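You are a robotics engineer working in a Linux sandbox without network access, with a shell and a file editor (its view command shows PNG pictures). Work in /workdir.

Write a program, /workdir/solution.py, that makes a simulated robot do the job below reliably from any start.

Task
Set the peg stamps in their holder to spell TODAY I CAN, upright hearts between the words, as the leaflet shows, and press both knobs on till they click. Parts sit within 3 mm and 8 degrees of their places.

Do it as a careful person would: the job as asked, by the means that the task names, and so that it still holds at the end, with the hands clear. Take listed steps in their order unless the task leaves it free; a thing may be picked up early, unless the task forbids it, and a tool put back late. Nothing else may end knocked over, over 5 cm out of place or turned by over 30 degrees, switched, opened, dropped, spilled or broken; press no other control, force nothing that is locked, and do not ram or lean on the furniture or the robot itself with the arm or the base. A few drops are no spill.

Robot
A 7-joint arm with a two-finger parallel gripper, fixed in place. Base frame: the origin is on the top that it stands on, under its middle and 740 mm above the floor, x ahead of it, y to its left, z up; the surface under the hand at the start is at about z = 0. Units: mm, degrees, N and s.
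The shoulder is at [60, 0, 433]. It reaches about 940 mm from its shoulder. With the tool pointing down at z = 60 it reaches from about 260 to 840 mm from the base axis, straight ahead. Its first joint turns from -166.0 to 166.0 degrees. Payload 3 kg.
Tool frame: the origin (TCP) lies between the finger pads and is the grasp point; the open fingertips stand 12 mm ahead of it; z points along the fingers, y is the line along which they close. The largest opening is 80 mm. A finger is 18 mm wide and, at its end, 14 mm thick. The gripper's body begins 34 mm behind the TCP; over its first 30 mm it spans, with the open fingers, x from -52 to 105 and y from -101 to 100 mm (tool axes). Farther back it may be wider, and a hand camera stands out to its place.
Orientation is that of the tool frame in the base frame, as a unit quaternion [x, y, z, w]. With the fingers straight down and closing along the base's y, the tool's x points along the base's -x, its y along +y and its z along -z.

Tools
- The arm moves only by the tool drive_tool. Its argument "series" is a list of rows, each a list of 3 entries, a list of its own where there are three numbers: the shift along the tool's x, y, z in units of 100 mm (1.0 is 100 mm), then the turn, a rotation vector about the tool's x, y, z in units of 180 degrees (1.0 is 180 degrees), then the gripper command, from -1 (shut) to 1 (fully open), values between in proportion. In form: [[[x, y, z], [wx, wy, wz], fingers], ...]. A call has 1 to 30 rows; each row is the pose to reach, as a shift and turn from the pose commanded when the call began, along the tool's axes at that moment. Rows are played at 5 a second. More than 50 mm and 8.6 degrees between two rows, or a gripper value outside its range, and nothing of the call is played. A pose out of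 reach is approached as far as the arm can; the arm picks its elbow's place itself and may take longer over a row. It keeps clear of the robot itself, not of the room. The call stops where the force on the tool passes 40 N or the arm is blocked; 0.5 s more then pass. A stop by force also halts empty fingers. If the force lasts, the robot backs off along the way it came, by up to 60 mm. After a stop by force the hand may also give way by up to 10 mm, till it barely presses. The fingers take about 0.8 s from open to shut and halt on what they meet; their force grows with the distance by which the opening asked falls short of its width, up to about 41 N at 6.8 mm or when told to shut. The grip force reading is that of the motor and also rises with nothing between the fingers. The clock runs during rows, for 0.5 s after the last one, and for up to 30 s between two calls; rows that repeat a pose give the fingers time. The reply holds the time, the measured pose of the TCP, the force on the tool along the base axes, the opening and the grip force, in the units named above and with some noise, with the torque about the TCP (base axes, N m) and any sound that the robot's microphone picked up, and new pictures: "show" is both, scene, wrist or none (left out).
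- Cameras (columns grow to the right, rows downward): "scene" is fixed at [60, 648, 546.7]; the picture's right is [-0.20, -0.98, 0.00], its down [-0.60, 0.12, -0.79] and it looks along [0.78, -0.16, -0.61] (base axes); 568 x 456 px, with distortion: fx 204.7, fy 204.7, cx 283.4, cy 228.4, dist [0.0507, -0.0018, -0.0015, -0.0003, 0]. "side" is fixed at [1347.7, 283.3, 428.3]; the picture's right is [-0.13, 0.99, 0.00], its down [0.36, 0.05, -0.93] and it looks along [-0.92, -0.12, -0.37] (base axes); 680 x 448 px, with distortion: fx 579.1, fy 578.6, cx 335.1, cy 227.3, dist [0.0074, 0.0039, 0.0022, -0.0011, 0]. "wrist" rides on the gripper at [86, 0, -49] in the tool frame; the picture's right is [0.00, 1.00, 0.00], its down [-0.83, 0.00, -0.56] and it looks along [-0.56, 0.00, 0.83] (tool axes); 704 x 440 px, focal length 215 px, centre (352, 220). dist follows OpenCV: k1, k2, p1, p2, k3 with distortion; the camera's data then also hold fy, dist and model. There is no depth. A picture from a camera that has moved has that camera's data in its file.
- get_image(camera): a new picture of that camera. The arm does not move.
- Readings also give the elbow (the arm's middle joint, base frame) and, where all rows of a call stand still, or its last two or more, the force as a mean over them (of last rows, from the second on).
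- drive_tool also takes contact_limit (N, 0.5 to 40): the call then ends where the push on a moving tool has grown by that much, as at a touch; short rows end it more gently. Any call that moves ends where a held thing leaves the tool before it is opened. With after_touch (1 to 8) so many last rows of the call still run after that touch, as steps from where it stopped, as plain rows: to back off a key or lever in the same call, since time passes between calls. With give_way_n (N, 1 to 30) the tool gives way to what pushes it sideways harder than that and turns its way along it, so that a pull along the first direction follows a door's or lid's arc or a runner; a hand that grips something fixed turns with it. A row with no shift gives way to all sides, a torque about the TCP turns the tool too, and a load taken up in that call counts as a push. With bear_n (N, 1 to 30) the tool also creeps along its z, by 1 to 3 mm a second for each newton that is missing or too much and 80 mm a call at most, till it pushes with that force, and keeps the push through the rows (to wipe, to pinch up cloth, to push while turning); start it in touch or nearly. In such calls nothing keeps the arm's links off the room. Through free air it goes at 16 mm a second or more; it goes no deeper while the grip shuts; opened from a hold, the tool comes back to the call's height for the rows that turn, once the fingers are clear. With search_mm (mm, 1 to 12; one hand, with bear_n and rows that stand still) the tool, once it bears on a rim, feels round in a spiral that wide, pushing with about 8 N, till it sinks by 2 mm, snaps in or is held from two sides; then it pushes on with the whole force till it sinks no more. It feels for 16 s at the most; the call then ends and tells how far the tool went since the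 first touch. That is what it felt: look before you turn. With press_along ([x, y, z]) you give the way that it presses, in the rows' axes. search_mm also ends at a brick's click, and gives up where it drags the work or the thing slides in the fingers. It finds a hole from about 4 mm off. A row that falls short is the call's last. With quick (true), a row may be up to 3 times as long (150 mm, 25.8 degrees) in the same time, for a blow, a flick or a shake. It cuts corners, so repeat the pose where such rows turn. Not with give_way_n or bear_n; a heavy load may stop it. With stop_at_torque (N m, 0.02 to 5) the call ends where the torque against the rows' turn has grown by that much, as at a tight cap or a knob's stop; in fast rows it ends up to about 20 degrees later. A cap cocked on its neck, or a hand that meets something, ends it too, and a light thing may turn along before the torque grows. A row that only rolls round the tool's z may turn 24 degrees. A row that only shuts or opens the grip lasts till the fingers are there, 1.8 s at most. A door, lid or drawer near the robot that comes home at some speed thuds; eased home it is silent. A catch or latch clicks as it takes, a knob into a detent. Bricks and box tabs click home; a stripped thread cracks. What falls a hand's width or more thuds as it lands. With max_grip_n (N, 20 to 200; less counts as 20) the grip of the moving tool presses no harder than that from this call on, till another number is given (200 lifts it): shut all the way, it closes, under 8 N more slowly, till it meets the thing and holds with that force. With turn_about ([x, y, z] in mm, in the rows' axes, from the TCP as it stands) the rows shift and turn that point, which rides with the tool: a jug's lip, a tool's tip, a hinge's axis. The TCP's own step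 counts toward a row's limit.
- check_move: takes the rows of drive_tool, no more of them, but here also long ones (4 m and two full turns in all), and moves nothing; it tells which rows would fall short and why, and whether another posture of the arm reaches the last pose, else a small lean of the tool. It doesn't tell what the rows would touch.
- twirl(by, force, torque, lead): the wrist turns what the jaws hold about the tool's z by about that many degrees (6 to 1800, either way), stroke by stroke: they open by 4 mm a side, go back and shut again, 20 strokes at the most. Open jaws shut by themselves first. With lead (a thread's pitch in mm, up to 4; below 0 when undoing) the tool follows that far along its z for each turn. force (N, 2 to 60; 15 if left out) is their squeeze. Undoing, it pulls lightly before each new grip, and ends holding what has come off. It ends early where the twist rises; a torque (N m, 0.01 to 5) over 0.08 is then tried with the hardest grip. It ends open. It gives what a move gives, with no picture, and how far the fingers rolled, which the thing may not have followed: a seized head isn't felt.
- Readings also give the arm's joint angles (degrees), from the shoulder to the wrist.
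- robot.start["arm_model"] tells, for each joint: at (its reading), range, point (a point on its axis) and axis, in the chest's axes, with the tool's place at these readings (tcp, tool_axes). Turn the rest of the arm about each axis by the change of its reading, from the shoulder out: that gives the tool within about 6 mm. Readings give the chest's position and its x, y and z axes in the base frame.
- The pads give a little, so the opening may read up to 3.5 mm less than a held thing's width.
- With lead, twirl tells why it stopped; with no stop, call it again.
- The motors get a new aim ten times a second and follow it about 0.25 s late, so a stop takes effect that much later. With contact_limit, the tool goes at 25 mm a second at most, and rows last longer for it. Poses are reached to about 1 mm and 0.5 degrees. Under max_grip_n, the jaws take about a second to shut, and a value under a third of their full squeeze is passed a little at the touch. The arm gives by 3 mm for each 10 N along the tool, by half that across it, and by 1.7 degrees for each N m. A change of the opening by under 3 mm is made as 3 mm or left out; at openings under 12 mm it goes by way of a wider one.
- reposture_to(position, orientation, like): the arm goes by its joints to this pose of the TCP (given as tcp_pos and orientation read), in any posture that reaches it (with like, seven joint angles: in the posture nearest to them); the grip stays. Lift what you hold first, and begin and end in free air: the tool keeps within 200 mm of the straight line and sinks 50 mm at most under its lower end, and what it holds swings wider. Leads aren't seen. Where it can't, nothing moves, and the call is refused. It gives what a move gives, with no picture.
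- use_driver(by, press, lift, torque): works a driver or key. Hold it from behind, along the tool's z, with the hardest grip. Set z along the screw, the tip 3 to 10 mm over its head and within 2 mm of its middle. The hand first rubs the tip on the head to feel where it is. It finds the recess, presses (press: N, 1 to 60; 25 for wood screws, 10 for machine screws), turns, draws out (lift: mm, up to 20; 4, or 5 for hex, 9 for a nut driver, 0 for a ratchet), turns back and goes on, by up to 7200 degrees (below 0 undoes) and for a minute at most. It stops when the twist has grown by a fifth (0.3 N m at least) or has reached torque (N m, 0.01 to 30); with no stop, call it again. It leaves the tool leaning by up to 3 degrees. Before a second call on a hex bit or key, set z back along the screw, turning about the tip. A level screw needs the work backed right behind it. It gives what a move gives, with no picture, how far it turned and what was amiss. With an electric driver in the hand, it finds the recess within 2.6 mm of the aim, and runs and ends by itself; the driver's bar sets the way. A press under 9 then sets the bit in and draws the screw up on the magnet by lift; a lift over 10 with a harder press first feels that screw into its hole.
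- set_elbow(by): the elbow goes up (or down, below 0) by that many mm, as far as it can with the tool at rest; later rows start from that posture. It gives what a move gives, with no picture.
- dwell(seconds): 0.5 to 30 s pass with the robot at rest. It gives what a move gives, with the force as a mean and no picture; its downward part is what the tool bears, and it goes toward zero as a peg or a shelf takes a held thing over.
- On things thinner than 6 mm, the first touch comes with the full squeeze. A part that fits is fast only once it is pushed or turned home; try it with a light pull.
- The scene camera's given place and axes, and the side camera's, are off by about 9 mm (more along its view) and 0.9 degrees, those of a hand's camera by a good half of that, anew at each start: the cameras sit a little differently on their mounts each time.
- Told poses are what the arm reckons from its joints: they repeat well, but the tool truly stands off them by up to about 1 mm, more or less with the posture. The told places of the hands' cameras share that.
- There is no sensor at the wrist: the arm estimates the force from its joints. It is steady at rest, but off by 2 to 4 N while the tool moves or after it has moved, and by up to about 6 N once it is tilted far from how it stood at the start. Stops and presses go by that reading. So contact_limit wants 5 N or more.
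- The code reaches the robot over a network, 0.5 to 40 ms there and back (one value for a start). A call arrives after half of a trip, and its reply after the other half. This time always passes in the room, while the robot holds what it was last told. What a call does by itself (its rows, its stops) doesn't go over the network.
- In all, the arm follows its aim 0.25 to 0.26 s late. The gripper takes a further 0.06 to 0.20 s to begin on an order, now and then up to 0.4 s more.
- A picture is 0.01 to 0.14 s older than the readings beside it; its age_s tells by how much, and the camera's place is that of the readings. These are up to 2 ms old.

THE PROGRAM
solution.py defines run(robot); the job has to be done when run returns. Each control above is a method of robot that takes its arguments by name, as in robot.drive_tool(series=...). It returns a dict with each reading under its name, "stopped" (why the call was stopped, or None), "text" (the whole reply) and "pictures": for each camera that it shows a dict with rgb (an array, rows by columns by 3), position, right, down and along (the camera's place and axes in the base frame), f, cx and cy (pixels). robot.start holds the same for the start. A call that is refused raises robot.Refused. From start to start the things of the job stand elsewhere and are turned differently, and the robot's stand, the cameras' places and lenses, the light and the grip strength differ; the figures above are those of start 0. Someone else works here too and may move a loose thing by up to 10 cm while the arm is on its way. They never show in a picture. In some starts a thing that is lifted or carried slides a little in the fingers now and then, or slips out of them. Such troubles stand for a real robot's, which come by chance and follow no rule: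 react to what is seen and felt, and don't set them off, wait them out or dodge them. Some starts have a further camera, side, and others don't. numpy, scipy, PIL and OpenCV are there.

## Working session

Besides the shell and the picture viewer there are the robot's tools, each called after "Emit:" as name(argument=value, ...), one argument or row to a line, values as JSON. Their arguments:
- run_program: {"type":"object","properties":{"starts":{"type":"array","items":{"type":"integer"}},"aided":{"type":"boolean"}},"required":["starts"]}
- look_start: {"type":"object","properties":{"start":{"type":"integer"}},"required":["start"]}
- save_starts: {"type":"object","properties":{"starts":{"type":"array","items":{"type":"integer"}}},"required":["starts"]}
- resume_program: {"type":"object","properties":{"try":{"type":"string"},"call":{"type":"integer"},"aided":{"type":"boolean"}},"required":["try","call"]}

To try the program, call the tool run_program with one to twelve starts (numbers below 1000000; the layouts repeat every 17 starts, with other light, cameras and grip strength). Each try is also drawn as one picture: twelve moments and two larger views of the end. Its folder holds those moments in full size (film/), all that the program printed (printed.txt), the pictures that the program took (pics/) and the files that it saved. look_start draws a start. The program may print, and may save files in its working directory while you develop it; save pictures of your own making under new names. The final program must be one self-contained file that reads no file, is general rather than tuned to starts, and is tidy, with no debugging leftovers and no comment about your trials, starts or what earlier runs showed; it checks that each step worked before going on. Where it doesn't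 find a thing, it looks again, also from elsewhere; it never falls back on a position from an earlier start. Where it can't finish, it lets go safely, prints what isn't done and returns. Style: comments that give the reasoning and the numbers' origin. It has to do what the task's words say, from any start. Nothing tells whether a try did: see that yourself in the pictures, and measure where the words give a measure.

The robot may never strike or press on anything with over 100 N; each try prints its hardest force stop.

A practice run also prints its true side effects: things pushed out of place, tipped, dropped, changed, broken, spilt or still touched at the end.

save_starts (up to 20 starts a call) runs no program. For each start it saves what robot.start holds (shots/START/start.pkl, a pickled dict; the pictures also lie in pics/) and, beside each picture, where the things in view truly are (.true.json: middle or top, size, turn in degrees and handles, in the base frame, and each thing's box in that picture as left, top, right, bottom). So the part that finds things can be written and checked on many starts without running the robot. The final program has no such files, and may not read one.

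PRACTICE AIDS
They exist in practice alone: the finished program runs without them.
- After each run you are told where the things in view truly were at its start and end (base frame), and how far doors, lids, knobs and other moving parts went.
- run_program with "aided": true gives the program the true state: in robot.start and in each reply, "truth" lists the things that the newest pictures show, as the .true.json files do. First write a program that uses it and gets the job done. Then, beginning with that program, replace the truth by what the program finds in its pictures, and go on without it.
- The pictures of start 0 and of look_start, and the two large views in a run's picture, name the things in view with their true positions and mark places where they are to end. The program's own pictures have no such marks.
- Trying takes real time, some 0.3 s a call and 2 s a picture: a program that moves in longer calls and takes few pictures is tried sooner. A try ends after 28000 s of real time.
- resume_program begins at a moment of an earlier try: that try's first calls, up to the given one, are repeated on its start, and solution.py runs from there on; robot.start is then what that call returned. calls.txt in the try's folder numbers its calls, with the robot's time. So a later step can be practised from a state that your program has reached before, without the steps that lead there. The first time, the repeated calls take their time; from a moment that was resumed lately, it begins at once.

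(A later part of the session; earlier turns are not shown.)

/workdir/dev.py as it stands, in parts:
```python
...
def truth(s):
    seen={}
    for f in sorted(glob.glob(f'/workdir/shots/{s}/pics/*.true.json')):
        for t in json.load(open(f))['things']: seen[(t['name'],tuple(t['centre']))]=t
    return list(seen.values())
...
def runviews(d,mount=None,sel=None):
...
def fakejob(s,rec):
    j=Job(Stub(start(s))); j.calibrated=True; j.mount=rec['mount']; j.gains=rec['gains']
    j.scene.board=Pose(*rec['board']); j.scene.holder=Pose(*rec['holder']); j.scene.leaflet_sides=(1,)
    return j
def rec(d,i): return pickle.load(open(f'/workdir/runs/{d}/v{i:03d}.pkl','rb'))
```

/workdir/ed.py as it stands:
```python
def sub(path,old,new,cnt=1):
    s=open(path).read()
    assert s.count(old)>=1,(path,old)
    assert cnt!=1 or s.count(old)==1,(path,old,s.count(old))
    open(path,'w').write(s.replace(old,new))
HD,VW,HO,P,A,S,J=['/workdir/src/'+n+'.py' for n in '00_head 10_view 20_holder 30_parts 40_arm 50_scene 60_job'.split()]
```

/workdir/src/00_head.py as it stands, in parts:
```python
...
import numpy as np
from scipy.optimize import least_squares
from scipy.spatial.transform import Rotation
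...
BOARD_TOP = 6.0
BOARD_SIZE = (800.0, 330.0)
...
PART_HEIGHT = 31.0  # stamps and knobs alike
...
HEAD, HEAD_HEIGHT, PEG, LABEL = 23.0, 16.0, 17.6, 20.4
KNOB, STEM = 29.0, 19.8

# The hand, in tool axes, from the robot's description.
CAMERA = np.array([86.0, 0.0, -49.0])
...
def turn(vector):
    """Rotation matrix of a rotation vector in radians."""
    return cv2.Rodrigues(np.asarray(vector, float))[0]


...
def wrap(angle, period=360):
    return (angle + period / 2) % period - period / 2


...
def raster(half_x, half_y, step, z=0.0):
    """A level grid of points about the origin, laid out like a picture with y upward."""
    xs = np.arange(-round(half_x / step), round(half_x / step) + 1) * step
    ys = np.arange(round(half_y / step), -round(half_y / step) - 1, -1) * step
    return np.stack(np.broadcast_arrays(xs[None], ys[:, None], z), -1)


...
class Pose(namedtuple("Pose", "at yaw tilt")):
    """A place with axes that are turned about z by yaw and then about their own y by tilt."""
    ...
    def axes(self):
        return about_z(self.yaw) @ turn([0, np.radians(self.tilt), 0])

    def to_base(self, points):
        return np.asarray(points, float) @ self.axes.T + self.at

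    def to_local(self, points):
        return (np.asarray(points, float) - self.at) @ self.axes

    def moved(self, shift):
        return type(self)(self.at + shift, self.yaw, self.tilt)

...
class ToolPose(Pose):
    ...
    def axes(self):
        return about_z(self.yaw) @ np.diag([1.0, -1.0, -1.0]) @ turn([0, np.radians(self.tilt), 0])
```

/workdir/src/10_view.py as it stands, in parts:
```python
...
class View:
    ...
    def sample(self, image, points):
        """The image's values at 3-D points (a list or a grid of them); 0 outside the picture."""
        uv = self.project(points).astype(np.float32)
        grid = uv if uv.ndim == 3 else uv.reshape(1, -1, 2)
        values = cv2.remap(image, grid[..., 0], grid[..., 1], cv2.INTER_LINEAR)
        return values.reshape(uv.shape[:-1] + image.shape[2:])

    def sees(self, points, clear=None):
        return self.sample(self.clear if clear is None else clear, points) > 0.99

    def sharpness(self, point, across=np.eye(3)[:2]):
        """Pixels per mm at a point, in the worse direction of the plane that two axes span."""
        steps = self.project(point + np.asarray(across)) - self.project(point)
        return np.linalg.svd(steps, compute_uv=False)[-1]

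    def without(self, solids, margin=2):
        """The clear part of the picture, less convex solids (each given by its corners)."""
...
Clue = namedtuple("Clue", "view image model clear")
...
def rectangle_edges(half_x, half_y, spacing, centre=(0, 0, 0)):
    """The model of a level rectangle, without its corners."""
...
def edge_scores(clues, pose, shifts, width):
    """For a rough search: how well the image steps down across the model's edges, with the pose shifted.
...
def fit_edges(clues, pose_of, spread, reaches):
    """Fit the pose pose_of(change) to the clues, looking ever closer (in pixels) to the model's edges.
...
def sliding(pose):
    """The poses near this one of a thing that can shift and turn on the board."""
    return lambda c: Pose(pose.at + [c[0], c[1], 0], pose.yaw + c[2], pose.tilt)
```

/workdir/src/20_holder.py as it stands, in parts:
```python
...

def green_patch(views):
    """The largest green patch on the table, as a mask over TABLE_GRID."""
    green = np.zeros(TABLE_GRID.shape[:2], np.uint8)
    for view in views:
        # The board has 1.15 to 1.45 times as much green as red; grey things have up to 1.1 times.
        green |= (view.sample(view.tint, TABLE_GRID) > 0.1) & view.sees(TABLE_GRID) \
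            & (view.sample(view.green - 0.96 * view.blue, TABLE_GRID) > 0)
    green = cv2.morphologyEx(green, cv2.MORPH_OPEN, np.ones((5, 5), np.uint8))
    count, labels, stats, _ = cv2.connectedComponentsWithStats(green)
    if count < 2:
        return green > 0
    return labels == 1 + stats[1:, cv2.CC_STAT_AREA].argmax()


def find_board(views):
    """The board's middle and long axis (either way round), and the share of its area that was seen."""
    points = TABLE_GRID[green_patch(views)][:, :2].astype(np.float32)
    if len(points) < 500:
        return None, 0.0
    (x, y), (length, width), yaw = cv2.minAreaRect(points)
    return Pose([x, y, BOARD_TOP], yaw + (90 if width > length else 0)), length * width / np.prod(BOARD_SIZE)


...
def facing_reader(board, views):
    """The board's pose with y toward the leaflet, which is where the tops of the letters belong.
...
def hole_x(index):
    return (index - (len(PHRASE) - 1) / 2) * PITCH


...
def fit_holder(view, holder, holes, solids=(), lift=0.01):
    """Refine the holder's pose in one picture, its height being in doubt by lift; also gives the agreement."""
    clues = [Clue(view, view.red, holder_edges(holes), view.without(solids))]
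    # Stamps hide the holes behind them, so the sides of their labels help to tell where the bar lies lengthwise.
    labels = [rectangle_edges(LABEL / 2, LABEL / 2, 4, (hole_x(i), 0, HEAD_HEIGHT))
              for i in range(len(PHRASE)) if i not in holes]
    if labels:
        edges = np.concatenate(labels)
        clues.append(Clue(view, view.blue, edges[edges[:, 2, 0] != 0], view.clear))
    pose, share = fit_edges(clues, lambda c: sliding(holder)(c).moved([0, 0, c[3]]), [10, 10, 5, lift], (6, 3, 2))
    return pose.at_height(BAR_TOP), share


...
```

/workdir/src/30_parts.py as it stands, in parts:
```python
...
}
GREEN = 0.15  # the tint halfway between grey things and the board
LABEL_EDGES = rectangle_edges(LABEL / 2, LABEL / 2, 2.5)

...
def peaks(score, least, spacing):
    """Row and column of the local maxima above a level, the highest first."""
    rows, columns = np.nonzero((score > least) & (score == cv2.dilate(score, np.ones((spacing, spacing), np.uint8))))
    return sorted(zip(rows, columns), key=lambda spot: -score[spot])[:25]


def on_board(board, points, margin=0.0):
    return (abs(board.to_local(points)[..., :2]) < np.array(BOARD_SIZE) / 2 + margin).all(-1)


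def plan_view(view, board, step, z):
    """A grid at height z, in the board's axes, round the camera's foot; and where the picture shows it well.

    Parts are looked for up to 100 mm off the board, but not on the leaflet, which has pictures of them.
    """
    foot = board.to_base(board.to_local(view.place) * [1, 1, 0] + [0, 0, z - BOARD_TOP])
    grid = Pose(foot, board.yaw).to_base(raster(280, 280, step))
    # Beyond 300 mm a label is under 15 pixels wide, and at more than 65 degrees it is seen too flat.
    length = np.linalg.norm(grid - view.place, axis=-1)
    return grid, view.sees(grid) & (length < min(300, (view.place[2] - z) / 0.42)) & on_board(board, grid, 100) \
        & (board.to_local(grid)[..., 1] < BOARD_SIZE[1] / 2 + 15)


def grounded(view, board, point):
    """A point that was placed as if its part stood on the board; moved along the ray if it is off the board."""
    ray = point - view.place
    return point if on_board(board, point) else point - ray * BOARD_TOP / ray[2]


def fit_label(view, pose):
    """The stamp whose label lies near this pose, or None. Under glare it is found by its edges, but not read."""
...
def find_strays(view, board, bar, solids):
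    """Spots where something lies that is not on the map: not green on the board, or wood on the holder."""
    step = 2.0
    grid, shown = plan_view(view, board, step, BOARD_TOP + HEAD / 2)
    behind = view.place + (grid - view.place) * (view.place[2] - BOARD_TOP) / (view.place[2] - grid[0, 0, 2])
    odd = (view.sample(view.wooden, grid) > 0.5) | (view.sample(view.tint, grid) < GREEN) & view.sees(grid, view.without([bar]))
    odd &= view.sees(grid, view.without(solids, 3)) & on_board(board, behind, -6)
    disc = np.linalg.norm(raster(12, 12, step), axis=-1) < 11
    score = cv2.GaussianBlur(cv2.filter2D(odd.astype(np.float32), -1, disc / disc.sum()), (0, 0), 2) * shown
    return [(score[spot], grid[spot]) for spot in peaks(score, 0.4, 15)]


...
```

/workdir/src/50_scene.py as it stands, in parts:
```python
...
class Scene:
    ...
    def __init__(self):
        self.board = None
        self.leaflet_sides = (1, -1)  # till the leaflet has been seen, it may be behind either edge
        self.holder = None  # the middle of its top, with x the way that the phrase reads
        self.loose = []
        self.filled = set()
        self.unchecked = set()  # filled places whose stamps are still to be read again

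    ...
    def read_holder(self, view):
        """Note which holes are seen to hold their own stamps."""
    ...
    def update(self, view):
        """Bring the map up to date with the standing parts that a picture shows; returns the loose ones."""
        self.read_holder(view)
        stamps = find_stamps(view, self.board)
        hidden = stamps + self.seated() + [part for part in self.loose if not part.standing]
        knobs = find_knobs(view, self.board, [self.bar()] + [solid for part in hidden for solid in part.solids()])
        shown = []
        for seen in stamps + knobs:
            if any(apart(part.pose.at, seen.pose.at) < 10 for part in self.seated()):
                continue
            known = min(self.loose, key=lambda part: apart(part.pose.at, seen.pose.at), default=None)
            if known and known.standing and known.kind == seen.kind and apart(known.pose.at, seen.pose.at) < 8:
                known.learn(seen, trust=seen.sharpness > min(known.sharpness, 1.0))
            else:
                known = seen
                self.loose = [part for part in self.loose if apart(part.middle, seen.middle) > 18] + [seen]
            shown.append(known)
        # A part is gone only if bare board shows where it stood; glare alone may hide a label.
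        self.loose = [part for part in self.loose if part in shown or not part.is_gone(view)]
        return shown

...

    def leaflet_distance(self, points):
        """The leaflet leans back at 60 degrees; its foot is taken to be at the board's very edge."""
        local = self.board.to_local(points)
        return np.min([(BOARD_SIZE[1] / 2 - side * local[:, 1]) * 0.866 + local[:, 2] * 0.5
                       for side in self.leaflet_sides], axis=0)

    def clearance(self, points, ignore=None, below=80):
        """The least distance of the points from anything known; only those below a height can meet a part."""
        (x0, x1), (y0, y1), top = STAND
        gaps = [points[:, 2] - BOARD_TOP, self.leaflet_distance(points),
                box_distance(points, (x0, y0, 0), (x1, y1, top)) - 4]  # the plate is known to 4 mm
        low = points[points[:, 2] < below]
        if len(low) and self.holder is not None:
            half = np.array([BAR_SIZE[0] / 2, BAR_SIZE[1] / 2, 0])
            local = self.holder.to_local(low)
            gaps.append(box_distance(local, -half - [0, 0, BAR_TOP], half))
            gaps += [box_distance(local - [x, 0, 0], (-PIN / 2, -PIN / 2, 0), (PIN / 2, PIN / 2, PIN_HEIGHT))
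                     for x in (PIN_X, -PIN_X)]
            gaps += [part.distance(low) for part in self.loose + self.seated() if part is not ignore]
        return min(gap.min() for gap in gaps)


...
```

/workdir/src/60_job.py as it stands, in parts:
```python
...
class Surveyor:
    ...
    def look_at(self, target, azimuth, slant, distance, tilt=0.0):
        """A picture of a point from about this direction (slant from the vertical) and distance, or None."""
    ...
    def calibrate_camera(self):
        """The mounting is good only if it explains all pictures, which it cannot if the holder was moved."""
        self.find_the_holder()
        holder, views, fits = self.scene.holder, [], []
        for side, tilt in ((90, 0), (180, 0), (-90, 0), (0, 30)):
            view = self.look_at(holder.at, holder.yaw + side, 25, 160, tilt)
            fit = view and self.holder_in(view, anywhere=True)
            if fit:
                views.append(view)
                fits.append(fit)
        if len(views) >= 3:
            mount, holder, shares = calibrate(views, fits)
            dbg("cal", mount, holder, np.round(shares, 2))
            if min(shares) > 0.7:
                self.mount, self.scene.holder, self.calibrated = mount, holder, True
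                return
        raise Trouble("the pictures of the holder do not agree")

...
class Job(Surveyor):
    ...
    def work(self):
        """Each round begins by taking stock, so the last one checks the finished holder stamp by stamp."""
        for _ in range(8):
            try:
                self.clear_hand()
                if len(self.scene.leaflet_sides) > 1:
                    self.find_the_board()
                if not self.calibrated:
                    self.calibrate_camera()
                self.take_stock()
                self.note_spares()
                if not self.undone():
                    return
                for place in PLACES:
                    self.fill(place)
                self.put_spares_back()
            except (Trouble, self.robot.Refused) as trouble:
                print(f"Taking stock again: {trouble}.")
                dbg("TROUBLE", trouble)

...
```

View /workdir/v/a.png

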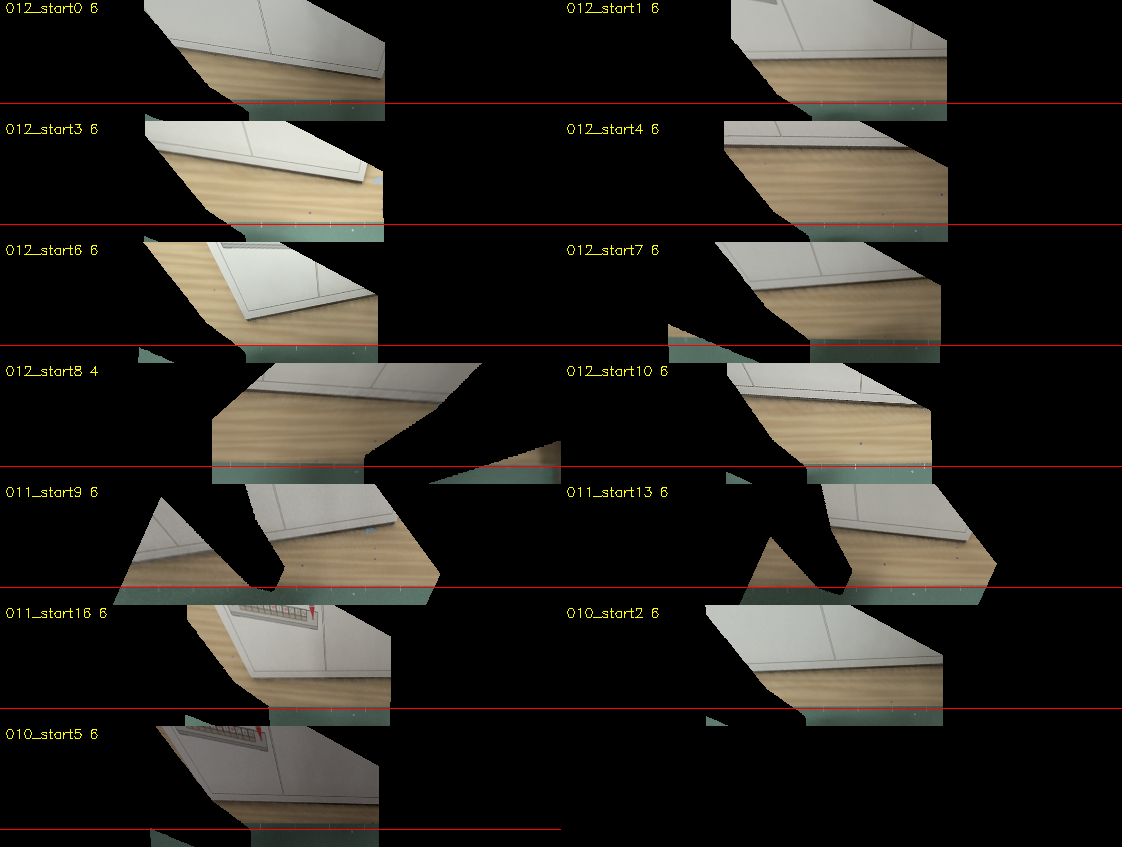

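```bash
cd /workdir && cp -r src src_v12 && python3 - <<'E'
from ed import *
# ---- holder fit: coarse search first
sub(HO,'''    labels = [rectangle_edges(LABEL / 2, LABEL / 2, 4, (hole_x(i), 0, HEAD_HEIGHT))''','''    labels = [rectangle_edges(LABEL / 2, LABEL / 2, 8, (hole_x(i), 0, HEAD_HEIGHT))''')
sub(HO,'''    pose, share = fit_edges(clues, lambda c: sliding(holder)(c).moved([0, 0, c[3]]), [10, 10, 5, lift], (6, 3, 2))
''','''    shifts = raster(11, 8, 1.0).reshape(-1, 3) @ holder.axes.T  # under half a pitch, since the holes repeat
    scores = edge_scores(clues, holder, shifts, 1.0) - 0.001 * np.linalg.norm(shifts, axis=1)
    near = sliding(holder.moved(shifts[scores.argmax()]))
    pose, share = fit_edges(clues, lambda c: near(c).moved([0, 0, c[3]]), [3, 3, 5, lift], (4, 2.5, 2))
''')
E
python3 t22.py 011_start13 011_start9 012_start10 012_start4 012_start6 | awk '{print}' > v/o.txt; grep -c . v/o.txt; cat v/o.txt | cut -c1-80 | pr -2 -t -w 170
```

```text
142
011_start13									       39 5 H old [-0.34  0.35] 0.98 new [-0.76	 0.36] 0.94 [437. 325.]
  7 0	old [0.08 0.41] 1.0 new [0.07 0.41] 1.0 [ 512. -183.]			       40 5   old [-0.21  0.52] 0.89 new [-0.5	 0.52] 0.95 [437. 325.]
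  13 0 H old [0.43 0.61] 0.96 new [0.44 0.61] 0.96 [ 512. -183.]		       43 6 H old [ 0.21 -0.03] 0.98 new [ 0.21 -0.03] 0.97 [437. 325.]
  14 0	 old [0.33 0.79] 0.86 new [0.35 0.78] 0.95 [ 512. -183.]		       44 6   old [ 4.98 -0.2 ] 0.82 new [-0.06 -0.22] 0.94 [432. 322.]
  17 1 H old [0.75 0.74] 0.98 new [0.59 0.72] 0.98 [ 512. -183.]		       48 7   old [-0.94 -0.2 ] 0.94 new [-0.95 -0.21] 0.98 [432. 322.]
  18 1	 old [0.58 0.37] 0.92 new [0.71 0.37] 0.99 [ 512. -183.]		       60 7 H old [-0.72 -0.37] 1.0 new [-0.6  -0.37] 0.94 [432. 322.]
  21 2 H old [-2.5   0.48] 0.93 new [0.5  0.47] 0.81 [ 512. -183.]		       61 7   old [-0.44 -0.55] 0.87 new [-0.44 -0.55] 0.97 [432. 322.]
  22 2	 old [0.07 0.64] 0.9 new [0.41 0.64] 0.92 [ 512. -183.]			       64 8 H old [-0.46 -0.46] 1.0 new [-0.6  -0.46] 0.96 [432. 322.]
  28 3 H old [-0.28  0.59] 1.0 new [0.52 0.58] 0.93 [ 512. -183.]		       65 8   old [-0.55 -0.52] 0.87 new [-0.65 -0.52] 0.95 [432. 322.]
  29 3	 old [-0.45  0.64] 0.87 new [0.11 0.64] 0.88 [ 512. -183.]		       68 9 H old [-0.64 -1.66] 0.94 new [-0.65 -1.66] 0.9 [432. 322.]
  35 4 H old [0.31 0.4 ] 0.98 new [0.78 0.39] 0.93 [ 512. -183.]		       69 9   old [-0.7	 -1.43] 0.87 new [-0.64 -1.37] 0.98 [432. 322.]
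  36 4	 old [-0.04  0.52] 0.88 new [0.35 0.52] 0.92 [ 512. -183.]		       72 10 H old [-0.46 -1.61] 1.0 new [-0.44 -1.61] 1.0 [432. 322.]
  39 5 H old [0.33 0.45] 0.98 new [0.44 0.45] 0.97 [ 512. -183.]		       73 10   old [-0.34 -1.71] 0.88 new [-0.23 -1.71] 0.93 [432. 322.]
  40 5	 old [-0.15  0.42] 0.89 new [0.11 0.43] 0.94 [ 512. -183.]		       76 11 H old [-0.21 -1.31] 0.32 new [-0.19  2.7 ] 0.98 [432. 322.]
  43 6 H old [0.45 0.5 ] 0.97 new [0.46 0.51] 0.97 [ 512. -183.]		       77 11 H old [-0.8  -0.11] 0.91 new [-0.78 -0.14] 0.93 [432. 322.]
  44 6	 old [0.65 0.3 ] 0.92 new [0.67 0.29] 0.96 [ 512. -183.]		       78 11 H old [-0.17  2.85] 1.0 new [-0.2	 2.82] 1.0 [432. 322.]
  47 7 H old [0.32 0.47] 1.0 new [0.16 0.47] 0.94 [ 512. -183.]			       81 12 H old [-0.06 -0.52] 0.26 new [-0.25 -1.93] 0.89 [432. 322.]
  48 7	 old [0.33 0.28] 0.89 new [0.3	0.28] 0.95 [ 512. -183.]		       82 12 H old [-0.75 -0.08] 0.93 new [-0.86 -0.1 ] 0.92 [432. 322.]
  51 8 H old [0.35 0.43] 1.0 new [0.37 0.43] 0.92 [ 512. -183.]			       83 12 H old [-0.12 -1.69] 0.84 new [-0.23 -1.74] 0.88 [432. 322.]
  52 8	 old [0.29 0.59] 0.85 new [0.22 0.59] 0.92 [ 512. -183.]		       84 13   old [-1.01  0.09] 0.91 new [-1.	  0.05] 0.93 [432. 322.]
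  58 9 H old [ 0.06 -0.07] 0.99 new [ 0.05 -0.07] 1.0 [ 512. -183.]		     012_start4
  59 9	 old [ 0.14 -0.08] 0.89 new [ 0.17 -0.08] 0.97 [ 512. -183.]		       7 0   old [1.14 0.69] 1.0 new [1.14 0.7 ] 1.0 [ 503. -242.]
  62 10 H old [ 0.35 -0.04] 0.99 new [ 0.36 -0.02] 0.99 [ 512. -183.]		       16 0 H old [ 1.34 -0.  ] 1.0 new [ 1.34 -0.01] 1.0 [ 503. -242.]
  63 10	  old [ 0.   -0.04] 0.9 new [ 0.08 -0.03] 0.95 [ 512. -183.]		       17 0   old [1.	0.31] 0.91 new [0.88 0.31] 0.98 [ 503. -242.]
  66 11 H old [-0.23  0.92] 0.99 new [0.23 0.86] 1.0 [ 512. -183.]		       20 1 H old [1.62 0.2 ] 1.0 new [1.61 0.2 ] 0.97 [ 503. -242.]
  69 12 H old [0.36 0.42] 0.93 new [0.32 0.4 ] 0.94 [ 512. -183.]		       21 1   old [1.78 0.21] 0.93 new [1.74 0.21] 0.99 [ 503. -242.]
  70 13	  old [0.03 0.64] 0.91 new [0.07 0.56] 0.92 [ 512. -183.]		       27 2 H old [1.43 0.47] 0.97 new [1.43 0.46] 0.97 [ 503. -242.]
011_start9									       28 2   old [1.2 0.7] 0.91 new [1.15 0.69] 0.96 [ 503. -242.]
  7 0	old [0.71 0.94] 1.0 new [0.71 0.94] 1.0 [ 494. -231.]			       31 3 H old [1.64 0.54] 0.92 new [1.63 0.53] 0.92 [ 503. -242.]
  13 0 H old [1.17 0.84] 0.87 new [1.16 0.85] 0.85 [ 494. -231.]		       32 3   old [1.46 0.64] 0.81 new [1.45 0.64] 0.86 [ 503. -242.]
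  14 0	 old [1.5  0.91] 0.9 new [-0.11	 0.88] 0.87 [ 494. -231.]		       35 4 H old [1.4	0.86] 0.86 new [1.39 0.85] 0.86 [ 503. -242.]
  17 1 H old [1.23 1.06] 0.98 new [0.3	1.03] 0.84 [ 494. -231.]		       36 4   old [0.96 0.64] 0.85 new [1.06 0.64] 0.88 [ 503. -242.]
  18 1	 old [1.43 0.95] 0.92 new [1.45 0.95] 0.95 [ 494. -231.]		       39 5 H old [1.56 0.36] 0.94 new [1.55 0.34] 0.95 [ 503. -242.]
  21 2 H old [1.21 0.96] 0.97 new [1.34 0.92] 0.85 [ 494. -231.]		       40 5   old [1.27 0.79] 0.93 new [1.31 0.79] 0.98 [ 503. -242.]
  22 2	 old [1.09 0.92] 0.9 new [0.68 0.91] 0.82 [ 494. -231.]			       43 6 H old [1.15 0.64] 0.99 new [1.15 0.63] 0.99 [ 503. -242.]
  25 3 H old [1.14 0.83] 0.99 new [0.54 0.84] 0.92 [ 494. -231.]		       44 6   old [1.04 0.56] 0.89 new [0.63 0.56] 0.92 [ 503. -242.]
  26 3	 old [1.24 0.98] 0.93 new [0.42 0.93] 0.9 [ 494. -231.]			       47 7 H old [0.8	0.94] 1.0 new [0.82 0.93] 1.0 [ 503. -242.]
  29 4 H old [1.38 1.23] 0.98 new [1.06 1.2 ] 0.88 [ 494. -231.]		       48 7   old [0.86 0.78] 0.91 new [0.86 0.8 ] 0.97 [ 503. -242.]
  30 4	 old [1.14 1.24] 0.93 new [0.48 1.21] 0.84 [ 494. -231.]		       51 8 H old [0.94 0.42] 1.0 new [0.96 0.43] 1.0 [ 503. -242.]
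  33 5 H old [1.63 1.01] 0.95 new [1.03 1.1 ] 0.95 [ 494. -231.]		       52 8   old [0.42 0.  ] 0.93 new [ 0.45 -0.  ] 0.98 [ 502. -242.]
  34 5	 old [1.57 1.04] 0.88 new [1.27 1.14] 0.93 [ 494. -231.]		       55 9 H old [0.38 0.25] 1.0 new [0.42 0.24] 1.0 [ 502. -242.]
  40 6 H old [1.33 0.98] 1.0 new [0.91 0.99] 0.98 [ 494. -231.]			       56 9   old [0.	0.09] 0.92 new [0.02 0.09] 0.95 [ 502. -242.]
  41 6	 old [1.77 1.01] 0.92 new [1.07 1.01] 0.9 [ 494. -231.]			       59 10 H old [0.3	 0.09] 0.99 new [0.32 0.11] 0.98 [ 502. -242.]
  44 7 H old [2.43 1.27] 0.86 new [1.78 1.44] 0.95 [ 494. -231.]		       60 10   old [0.09 0.4 ] 0.89 new [0.18 0.4 ] 0.92 [ 502. -242.]
  45 7	 old [1.53 0.49] 0.91 new [1.05 0.46] 0.94 [ 493. -230.]		       63 11 H old [0.23 0.11] 0.83 new [0.26 0.06] 0.93 [ 502. -242.]
  48 8 H old [1.77 0.39] 0.99 new [0.94 0.29] 0.91 [ 493. -230.]		       66 12 H old [0.76 0.55] 0.98 new [0.6  0.51] 0.98 [ 502. -242.]
  49 8	 old [1.99 0.77] 0.81 new [1.08 0.56] 0.92 [ 493. -230.]		       67 13   old [-7.43 -0.  ] 0.67 new [ 0.34 -0.06] 0.92 [ 502. -242.]
  56 9 H old [1.46 0.64] 1.0 new [0.75 0.49] 0.94 [ 493. -230.]			       68 13   old [0.6	 0.37] 0.89 new [0.66 0.39] 0.91 [ 502. -242.]
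  57 9	 old [1.89 0.44] 0.77 new [1.16 0.65] 0.95 [ 493. -230.]		     012_start6
  60 10 H old [1.22 0.53] 0.94 new [0.43 0.31] 0.9 [ 493. -230.]		       7 0   old [-0.24 -0.11] 1.0 new [-0.24 -0.11] 1.0 [ 497. -254.]
  61 10	  old [1.85 0.62] 0.8 new [0.63 0.37] 0.88 [ 493. -230.]		       13 0 H old [-0.6	 -1.53] 0.85 new [-0.63 -1.54] 0.86 [ 497. -254.]
  64 11 H old [ 1.13 -0.16] 0.96 new [ 0.59 -0.16] 0.91 [ 493. -230.]		       14 0   old [-0.67 -1.28] 0.86 new [-0.68 -1.27] 0.93 [ 497. -254.]
  67 12 H old [0.35 0.89] 0.78 new [0.39 0.45] 0.89 [ 493. -230.]		       17 1 H old [ 0.03 -1.03] 0.81 new [-0.93 -1.03] 0.81 [ 497. -254.]
  68 13	  old [0.8  0.28] 0.9 new [0.79 0.19] 0.92 [ 493. -230.]		       18 1   old [ 0.04 -1.06] 0.93 new [-0.92 -1.05] 0.89 [ 497. -254.]
012_start10									       30 2 H old [-0.48 -0.85] 0.99 new [-0.48 -0.82] 0.94 [ 497. -254.]
  7 0	old [-0.69 -0.14] 1.0 new [-0.69 -0.14] 1.0 [437. 325.]			       31 2   old [-0.39 -0.76] 0.91 new [-0.76 -0.73] 0.95 [ 497. -254.]
  16 0 H old [-0.08  2.29] 1.0 new [-0.07  2.31] 0.98 [437. 325.]		       34 3 H old [-0.5	 -0.74] 1.0 new [-0.36 -0.71] 0.95 [ 497. -254.]
  17 0	 old [-0.12  2.2 ] 0.87 new [-0.1   2.21] 0.97 [437. 325.]		       35 3   old [-0.09 -0.57] 0.91 new [-0.16 -0.56] 0.95 [ 497. -254.]
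  20 1 H old [-0.24  1.47] 0.88 new [-0.12  1.46] 0.85 [437. 325.]		       43 4 H old [-1.03 -0.44] 1.0 new [-0.91 -0.43] 0.94 [ 497. -254.]
  21 1	 old [-0.46  1.8 ] 0.82 new [-0.48  1.8 ] 0.88 [437. 325.]		       44 4   old [-0.96 -0.58] 0.93 new [-1.06 -0.57] 0.96 [ 497. -254.]
  24 2 H old [-1.98  1.46] 0.93 new [-0.72  1.46] 0.94 [437. 325.]		       47 5 H old [-0.42 -0.16] 0.98 new [-0.51 -0.15] 0.95 [ 497. -254.]
  25 2	 old [-0.68  1.23] 0.9 new [-0.62  1.22] 0.94 [437. 325.]		       48 5   old [-0.65 -0.4 ] 0.92 new [-0.78 -0.39] 0.95 [ 497. -254.]
  31 3 H old [-0.14  0.88] 0.96 new [-0.43  0.87] 0.98 [437. 325.]		       51 6 H old [-0.64  0.2 ] 1.0 new [-0.66	0.19] 0.93 [ 497. -254.]
  32 3	 old [-0.33  1.09] 0.91 new [-0.48  1.1 ] 0.95 [437. 325.]		       52 6   old [-0.56  0.01] 0.89 new [-0.76	 0.02] 0.92 [ 497. -254.]
  35 4 H old [-0.35  0.69] 0.98 new [-0.67  0.69] 1.0 [437. 325.]		       63 7 H old [-0.49  0.37] 1.0 new [-0.53	0.37] 0.94 [ 497. -254.]
  36 4	 old [-0.43  0.86] 0.91 new [-0.61  0.87] 0.97 [437. 325.]		       64 7   old [-0.47  0.39] 0.92 new [-0.88	 0.38] 0.92 [ 497. -254.]
  67 8 H old [-0.51  0.67] 0.99 new [-0.48  0.66] 0.98 [ 497. -254.]		       76 10   old [-0.8  1. ] 0.92 new [-0.85	1.02] 0.98 [ 497. -254.]
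  68 8	 old [-0.26  0.76] 0.93 new [-0.54  0.75] 0.94 [ 497. -254.]		       79 11 H old [-0.16 -1.05] 0.83 new [-0.16 -1.1 ] 0.92 [ 497. -254.]
  71 9 H old [-0.84  0.9 ] 0.99 new [-0.86  0.89] 0.95 [ 497. -254.]		       82 12 H old [-0.64  0.89] 0.91 new [-0.46  0.88] 0.96 [ 497. -254.]
  72 9	 old [-0.91  0.74] 0.9 new [-0.97  0.75] 0.97 [ 497. -254.]		       83 13   old [-8.56 -0.13] 0.66 new [-0.16 -0.17] 0.93 [ 497. -254.]
  75 10 H old [-0.63  0.96] 0.97 new [-0.62  0.96] 0.98 [ 497. -254.]		       84 13   old [-0.35 -0.09] 0.89 new [-0.4	 -0.07] 0.9 [ 497. -254.]
```

```bash
cd /workdir && python3 - <<'E'
from ed import *
sub(HD,"from scipy.optimize","from scipy.ndimage import minimum_filter1d\nfrom scipy.optimize")
# ---- views
sub(VW,'''    def sharpness(self''','''    def shows_well(self, points):
        """Beyond 300 mm a label is under 15 pixels wide, and at more than 65 degrees it is seen too flat."""
        rays = self.place - points
        return self.sees(points) & (np.linalg.norm(rays, axis=-1) < np.minimum(300, rays[..., 2] / 0.42))

    def sharpness(self''')
# ---- parts
sub(P,'''def plan_view(view, board, step, z):
    """A grid at height z, in the board's axes, round the camera's foot; and where the picture shows it well.

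    Parts are looked for up to 100 mm off the board, but not on the leaflet, which has pictures of them.
    """
    foot = board.to_base(board.to_local(view.place) * [1, 1, 0] + [0, 0, z - BOARD_TOP])
    grid = Pose(foot, board.yaw).to_base(raster(280, 280, step))
    # Beyond 300 mm a label is under 15 pixels wide, and at more than 65 degrees it is seen too flat.
    length = np.linalg.norm(grid - view.place, axis=-1)
    return grid, view.sees(grid) & (length < min(300, (view.place[2] - z) / 0.42)) & on_board(board, grid, 100) \\
        & (board.to_local(grid)[..., 1] < BOARD_SIZE[1] / 2 + 15)


def grounded(view, board, point):
    """A point that was placed as if its part stood on the board; moved along the ray if it is off the board."""
    ray = point - view.place
    return point if on_board(board, point) else point - ray * BOARD_TOP / ray[2]
''','''def plan_view(view, board, step, z):
    """A grid at height z, in the board's axes, round the camera's foot; and where parts are looked for in it.

    That is up to 100 mm off the board, but not on the leaflet, which has pictures of them.
    """
    grid = Pose([view.place[0], view.place[1], z], board.pose.yaw).to_base(raster(280, 280, step))
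    return grid, view.shows_well(grid) & board.covers(grid, 100) & (board.before_leaflet(grid) > 0)


def along_ray(view, points, z):
    """The points at height z that show at the same pixels."""
    rays = points - view.place
    return view.place + rays * (z - view.place[2]) / rays[..., 2:]
''')
E
grep -n "on_board\|grounded\|\.board\b\|board\." src/*.py | cut -c1-170
```

```text
src/10_view.py:196:    """The poses near this one of a thing that can shift and turn on the board."""
src/20_holder.py:33:    grid = board.to_base(raster(350, 130, 10))
src/20_holder.py:45:        strip = board.to_base(raster(350, 50, 5) + [0, side * (BOARD_SIZE[1] / 2 + 170), 0])
src/20_holder.py:48:            level = view.sample(view.green, board.to_base(raster(300, 120, 10)))
src/20_holder.py:53:    return board if paper[0] >= paper[1] else Pose(board.at, board.yaw + 180)
src/20_holder.py:70:    grid = board.to_base(raster(BOARD_SIZE[0] / 2, BOARD_SIZE[1] / 2 + 20, step, BAR_TOP - BOARD_TOP))
src/20_holder.py:84:            best = (score.max(), Pose(grid.reshape(-1, 3)[score.argmax()], board.yaw + yaw))
src/30_parts.py:135:def on_board(board, points, margin=0.0):
src/30_parts.py:136:    return (abs(board.to_local(points)[..., :2]) < np.array(BOARD_SIZE) / 2 + margin).all(-1)
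src/30_parts.py:144:    grid = Pose([view.place[0], view.place[1], z], board.pose.yaw).to_base(raster(280, 280, step))
src/30_parts.py:145:    return grid, view.shows_well(grid) & board.covers(grid, 100) & (board.before_leaflet(grid) > 0)
src/30_parts.py:177:    found = [fit_label(view, Pose(grounded(view, board, grid[spot]), board.yaw + yaws[spot]))
src/30_parts.py:203:    for spot in peaks(cv2.GaussianBlur(score, (0, 0), 1) * shown * on_board(board, grid), 0.4, 15):
src/30_parts.py:217:    odd &= view.sees(grid, view.without(solids, 3)) & on_board(board, behind, -6)
src/30_parts.py:224:    """The pose of a part with its middle above a point and its lowest corner on the board."""
src/50_scene.py:25:    """The program's map of the board."""
src/50_scene.py:28:        self.board = None
src/50_scene.py:70:        stamps = find_stamps(view, self.board)
src/50_scene.py:72:        knobs = find_knobs(view, self.board, [self.bar()] + [solid for part in hidden for solid in part.solids()])
src/50_scene.py:90:        found = [stray for view in views for stray in find_strays(view, self.board, self.bar(), self.solids())]
src/50_scene.py:109:        local = self.board.to_local(points)
src/60_job.py:46:            for at in ((start.at + goal.at) / 2, self.scene.board.at):
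src/60_job.py:116:        self.scene.board = board
src/60_job.py:118:        middle = ToolPose([board.at[0], board.at[1], height], self.arm.pose.yaw)
src/60_job.py:122:        across = [self.look_at(board.at, board.yaw + side, 20, 230) for side in (90, -90)]
src/60_job.py:124:        self.scene.board = facing_reader(find_board(views)[0], views)
src/60_job.py:126:        self.gains = white_balance(views, self.scene.board)
src/60_job.py:133:            found = search_holder(view, scene.board, scene.empty_holes())
src/60_job.py:134:            reading = (guess or scene.board).yaw  # the bar is the same from both ends
src/60_job.py:137:                guess = slid_under(guess, find_stamps(view, scene.board))
src/60_job.py:145:        board = self.scene.board
src/60_job.py:147:            view = self.look_at(board.to_base([x, 20, 0]), board.yaw + side, 15, 210)
src/60_job.py:193:        scene, board = self.scene, self.scene.board
src/60_job.py:198:        out = 1 if board.axes[:, 0] @ board.at > 0 else -1
src/60_job.py:203:            view = self.look_at(board.to_base([x, y, 0]), board.yaw + side, 22, 185)
src/60_job.py:313:        spots = scene.board.to_base(raster(BOARD_SIZE[0] / 2 - 40, BOARD_SIZE[1] / 2 - 35, 20)).reshape(-1, 3)
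```

```bash
cd /workdir && python3 - <<'E'
from ed import *
sub(HO,'''def green_patch(views):''','''class Board(Pose):
    """The middle of the board's top, with x along its length; and what is known of the leaflet behind it."""

    leaflet_sides = (1, -1)  # till the leaflet has been seen, it may be behind either long edge
    strip = raster(500, 40, 5, -BOARD_TOP)[::-1] + [0, BOARD_SIZE[1] / 2 + 50, 0]  # the table behind the board
    bare = np.zeros(strip.shape[:2], np.uint8)  # where that has been seen to be bare
    foot = np.full(strip.shape[1], BOARD_SIZE[1] / 2)  # the least y that the leaflet's foot can have

    def covers(self, points, margin=0.0):
        return (abs(self.to_local(points)[..., :2]) < np.array(BOARD_SIZE) / 2 + margin).all(-1)

    def floor(self, point):
        """The height of the board or the table under a point."""
        return BOARD_TOP if self.covers(point) else 0.0

    def note_bare_table(self, view):
        grid = self.to_base(self.strip)
        self.bare = self.bare | view.shows_well(grid) & ((view.sample(view.wooden, grid) > 0.5)
                                                         | (view.sample(view.tint, grid) > GREEN))
        # Specks of paint and fallen parts are bridged; the foot is then put 5 mm nearer and 30 mm wider.
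        bare = cv2.morphologyEx(self.bare, cv2.MORPH_CLOSE, np.ones((1, 9), np.uint8))
        self.foot = BOARD_SIZE[1] / 2 + 5 * minimum_filter1d(np.cumprod(bare, axis=0).sum(0), 13)

    def leaflet_distance(self, points):
        """The leaflet leans back at 60 degrees."""
        x, y, z = np.moveaxis(self.to_local(points), -1, 0)
        foot = np.interp(x, self.strip[0, :, 0], self.foot)
        return np.min([(foot - side * y) * 0.866 + z * 0.5 for side in self.leaflet_sides], axis=0)


def green_patch(views):''')
sub(HO,'''    return Pose([x, y, BOARD_TOP], yaw + (90 if width > length else 0)), length * width / np.prod(BOARD_SIZE)
''','''    return Board([x, y, BOARD_TOP], yaw + (90 if width > length else 0)), length * width / np.prod(BOARD_SIZE)


def fit_board(views, board):
    """The board's pose refined on its edges, now with the leaflet on its y side."""
    clues = [Clue(view, -view.unlike_board, rectangle_edges(*np.array(BOARD_SIZE) / 2, 10), view.clear) for view in views]
    board = Board(*fit_edges(clues, sliding(board), [6, 6, 1], (8, 4, 2))[0])
    board.leaflet_sides = (1,)
    return board
''')
sub(HO,"else Pose(board.at, board.yaw + 180)","else Board(board.at, board.yaw + 180)")
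sub(P,'''GREEN = 0.15  # the tint halfway between grey things and the board
''','')
sub(HD,'''KNOB, STEM = 29.0, 19.8
''','''KNOB, STEM = 29.0, 19.8
GREEN = 0.15  # the tint (see View) halfway between grey things and the board
''')
sub(P,'''def on_board(board, points, margin=0.0):
    return (abs(board.to_local(points)[..., :2]) < np.array(BOARD_SIZE) / 2 + margin).all(-1)


''','')
sub(P,"board.pose.yaw","board.yaw")
sub(P,"(board.before_leaflet(grid) > 0)","(board.leaflet_distance(grid) > 0)")
sub(P,'''    found = [fit_label(view, Pose(grounded(view, board, grid[spot]), board.yaw + yaws[spot]))
             for spot in peaks(best, 0.1, 21)]''','''    found = [fit_label(view, Pose(along_ray(view, grid[spot], board.floor(grid[spot]) + PART_HEIGHT),
                                  board.yaw + yaws[spot])) for spot in peaks(best, 0.1, 21)]''')
sub(P,"shown * on_board(board, grid)","shown * board.covers(grid)")
sub(P,'''    """Spots where something lies that is not on the map: not green on the board, or wood on the holder."""
    step = 2.0
    grid, shown = plan_view(view, board, step, BOARD_TOP + HEAD / 2)
    behind = view.place + (grid - view.place) * (view.place[2] - BOARD_TOP) / (view.place[2] - grid[0, 0, 2])
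    odd = (view.sample(view.wooden, grid) > 0.5) | (view.sample(view.tint, grid) < GREEN) & view.sees(grid, view.without([bar]))
    odd &= view.sees(grid, view.without(solids, 3)) & on_board(board, behind, -6)
''','''    """Spots with something that is not on the map: wood on the holder, not green on the board, dark on the table."""
    step = 2.0
    grid, shown = plan_view(view, board, step, BOARD_TOP + HEAD / 2)
    behind = along_ray(view, grid, BOARD_TOP)
    wood = view.sample(view.wooden, grid) > 0.5
    grey = (view.sample(view.tint, grid) < GREEN) & view.sees(grid, view.without([bar], 4))
    # The table's grain varies by a tenth; a part is darker than all round it by a quarter or more.
    level = np.log(view.sample(view.red, grid) + 5)
    dark = cv2.morphologyEx(level, cv2.MORPH_BLACKHAT, cv2.getStructuringElement(cv2.MORPH_ELLIPSE, (27, 27))) > 0.2
    odd = (wood | grey) & board.covers(behind, -3) | dark & ~board.covers(behind, 3)
    odd &= view.sees(grid, view.without(solids, 3))
''')
sub(S,'''        self.leaflet_sides = (1, -1)  # till the leaflet has been seen, it may be behind either edge
''','')
sub(S,'''    def leaflet_distance(self, points):
        """The leaflet leans back at 60 degrees; its foot is taken to be at the board's very edge."""
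        local = self.board.to_local(points)
        return np.min([(BOARD_SIZE[1] / 2 - side * local[:, 1]) * 0.866 + local[:, 2] * 0.5
                       for side in self.leaflet_sides], axis=0)

''','')
sub(S,"self.leaflet_distance(points)","self.board.leaflet_distance(points)")
sub(S,'''        self.read_holder(view)
        stamps''','''        self.board.note_bare_table(view)
        self.read_holder(view)
        stamps''')
sub(J,'''        self.scene.board = facing_reader(find_board(views)[0], views)
        self.scene.leaflet_sides = (1,)
''','''        self.scene.board = fit_board(views, facing_reader(find_board(views)[0], views))
''')
sub(J,"if len(self.scene.leaflet_sides) > 1:","if not self.scene.board or len(self.scene.board.leaflet_sides) > 1:")
sub(J,'''        for side, tilt in ((90, 0), (180, 0), (-90, 0), (0, 30)):
            view = self.look_at(holder.at, holder.yaw + side, 25, 160, tilt)
''','''        # Looks from four sides give the camera's shift and lean, and those from the ends its turn.
        for x, side, tilt in ((0, 90, 0), (-110, 180, 0), (0, 180, 0), (0, -90, 0), (110, 0, 0), (0, 0, 30)):
            view = self.look_at(holder.to_base([x, 0, 0]), holder.yaw + side, 25, 160, tilt)
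''')
sub(J,'''        if len(views) >= 3:
            mount''','''        if len(views) >= 4:
            mount''')
sub(J,'''                self.mount, self.scene.holder, self.calibrated = mount, holder, True
''','''                self.mount, self.scene.holder, self.calibrated = mount, holder, True
                self.scene.board = fit_board(views, self.scene.board)
''')
sub('/workdir/dev.py',"j.scene.board=Pose(*rec['board']); j.scene.holder=Pose(*rec['holder']); j.scene.leaflet_sides=(1,)","j.scene.board=Board(*rec['board']); j.scene.holder=Pose(*rec['holder']); j.scene.board.leaflet_sides=(1,)")
E
cat > t24.py <<'E'
from dev import *
for d in ['012_start0','012_start1','012_start3','012_start4','012_start6','012_start7','012_start8','012_start10','011_start9','011_start13','011_start16','010_start2','010_start5']:
    V=runviews(d,sel=range(12)); B=Board(*V[11].rec['board'])
    t=[t for t in truth(int(d.split('start')[1])) if 'board' in t['name']][0]
    T=Pose(t['centre'],B.yaw); B2=fit_board(V[3:7],B)
    for v in V[7:12]: B2.note_bare_table(v)
    print(d,T.to_local(B.at)[:2],T.to_local(B2.at)[:2],round(wrap(B.yaw-t['yaw'],180),1),round(wrap(B2.yaw-t['yaw'],180),1),(B2.foot[20:-20:10]-165).astype(int))
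E
python3 t24.py
```

```text
012_start0 [ 1.14 -1.78] [-1.68 -0.72] 0.0 -0.0 [ 0  0 25 45  0  0  0  0  0  0  0  0  0  0  0  0  0]
012_start1 [ 2.66 -1.21] [-0.87 -1.63] 0.5 0.9 [ 0  0 20  0  0  0  0  0  0  0  0  0  0  0 15  0  0]
012_start3 [ 1.39 -0.66] [-4.43 -1.97] 0.2 -0.0 [ 0  0  0  0  0  0  0  0  0  0  0  0  0  0 25  0  0]
012_start4 [-0.22  0.97] [-0.15 -1.06] -0.0 0.0 [ 0  0 20  0  0  0  0  0  0  0  0  0 40 40 20 20 15]
012_start6 [-0.71  3.54] [-6.39 -0.82] 0.0 -0.0 [ 0  0 25  0  0  0  0  0  0  0  0  0  0 30 35  0  0]
012_start7 [-1.46 -6.21] [-5.88 -1.7 ] 0.6 -0.2 [ 0  0 25  0  0  0  0  0  0  0  0  0  0  0 35 45  0]Traceback (most recent call last):
  File "/workdir/t24.py", line 4, in <module>
    t=[t for t in truth(int(d.split('start')[1])) if 'board' in t['name']][0]
      ~~~~~~~~~~~~~~~~~~~~~~~~~~~~~~~~~~~~~~~~~~~~~~~~~~~~~~~~~~~~~~~~~~~~^^^
IndexError: list index out of range
```

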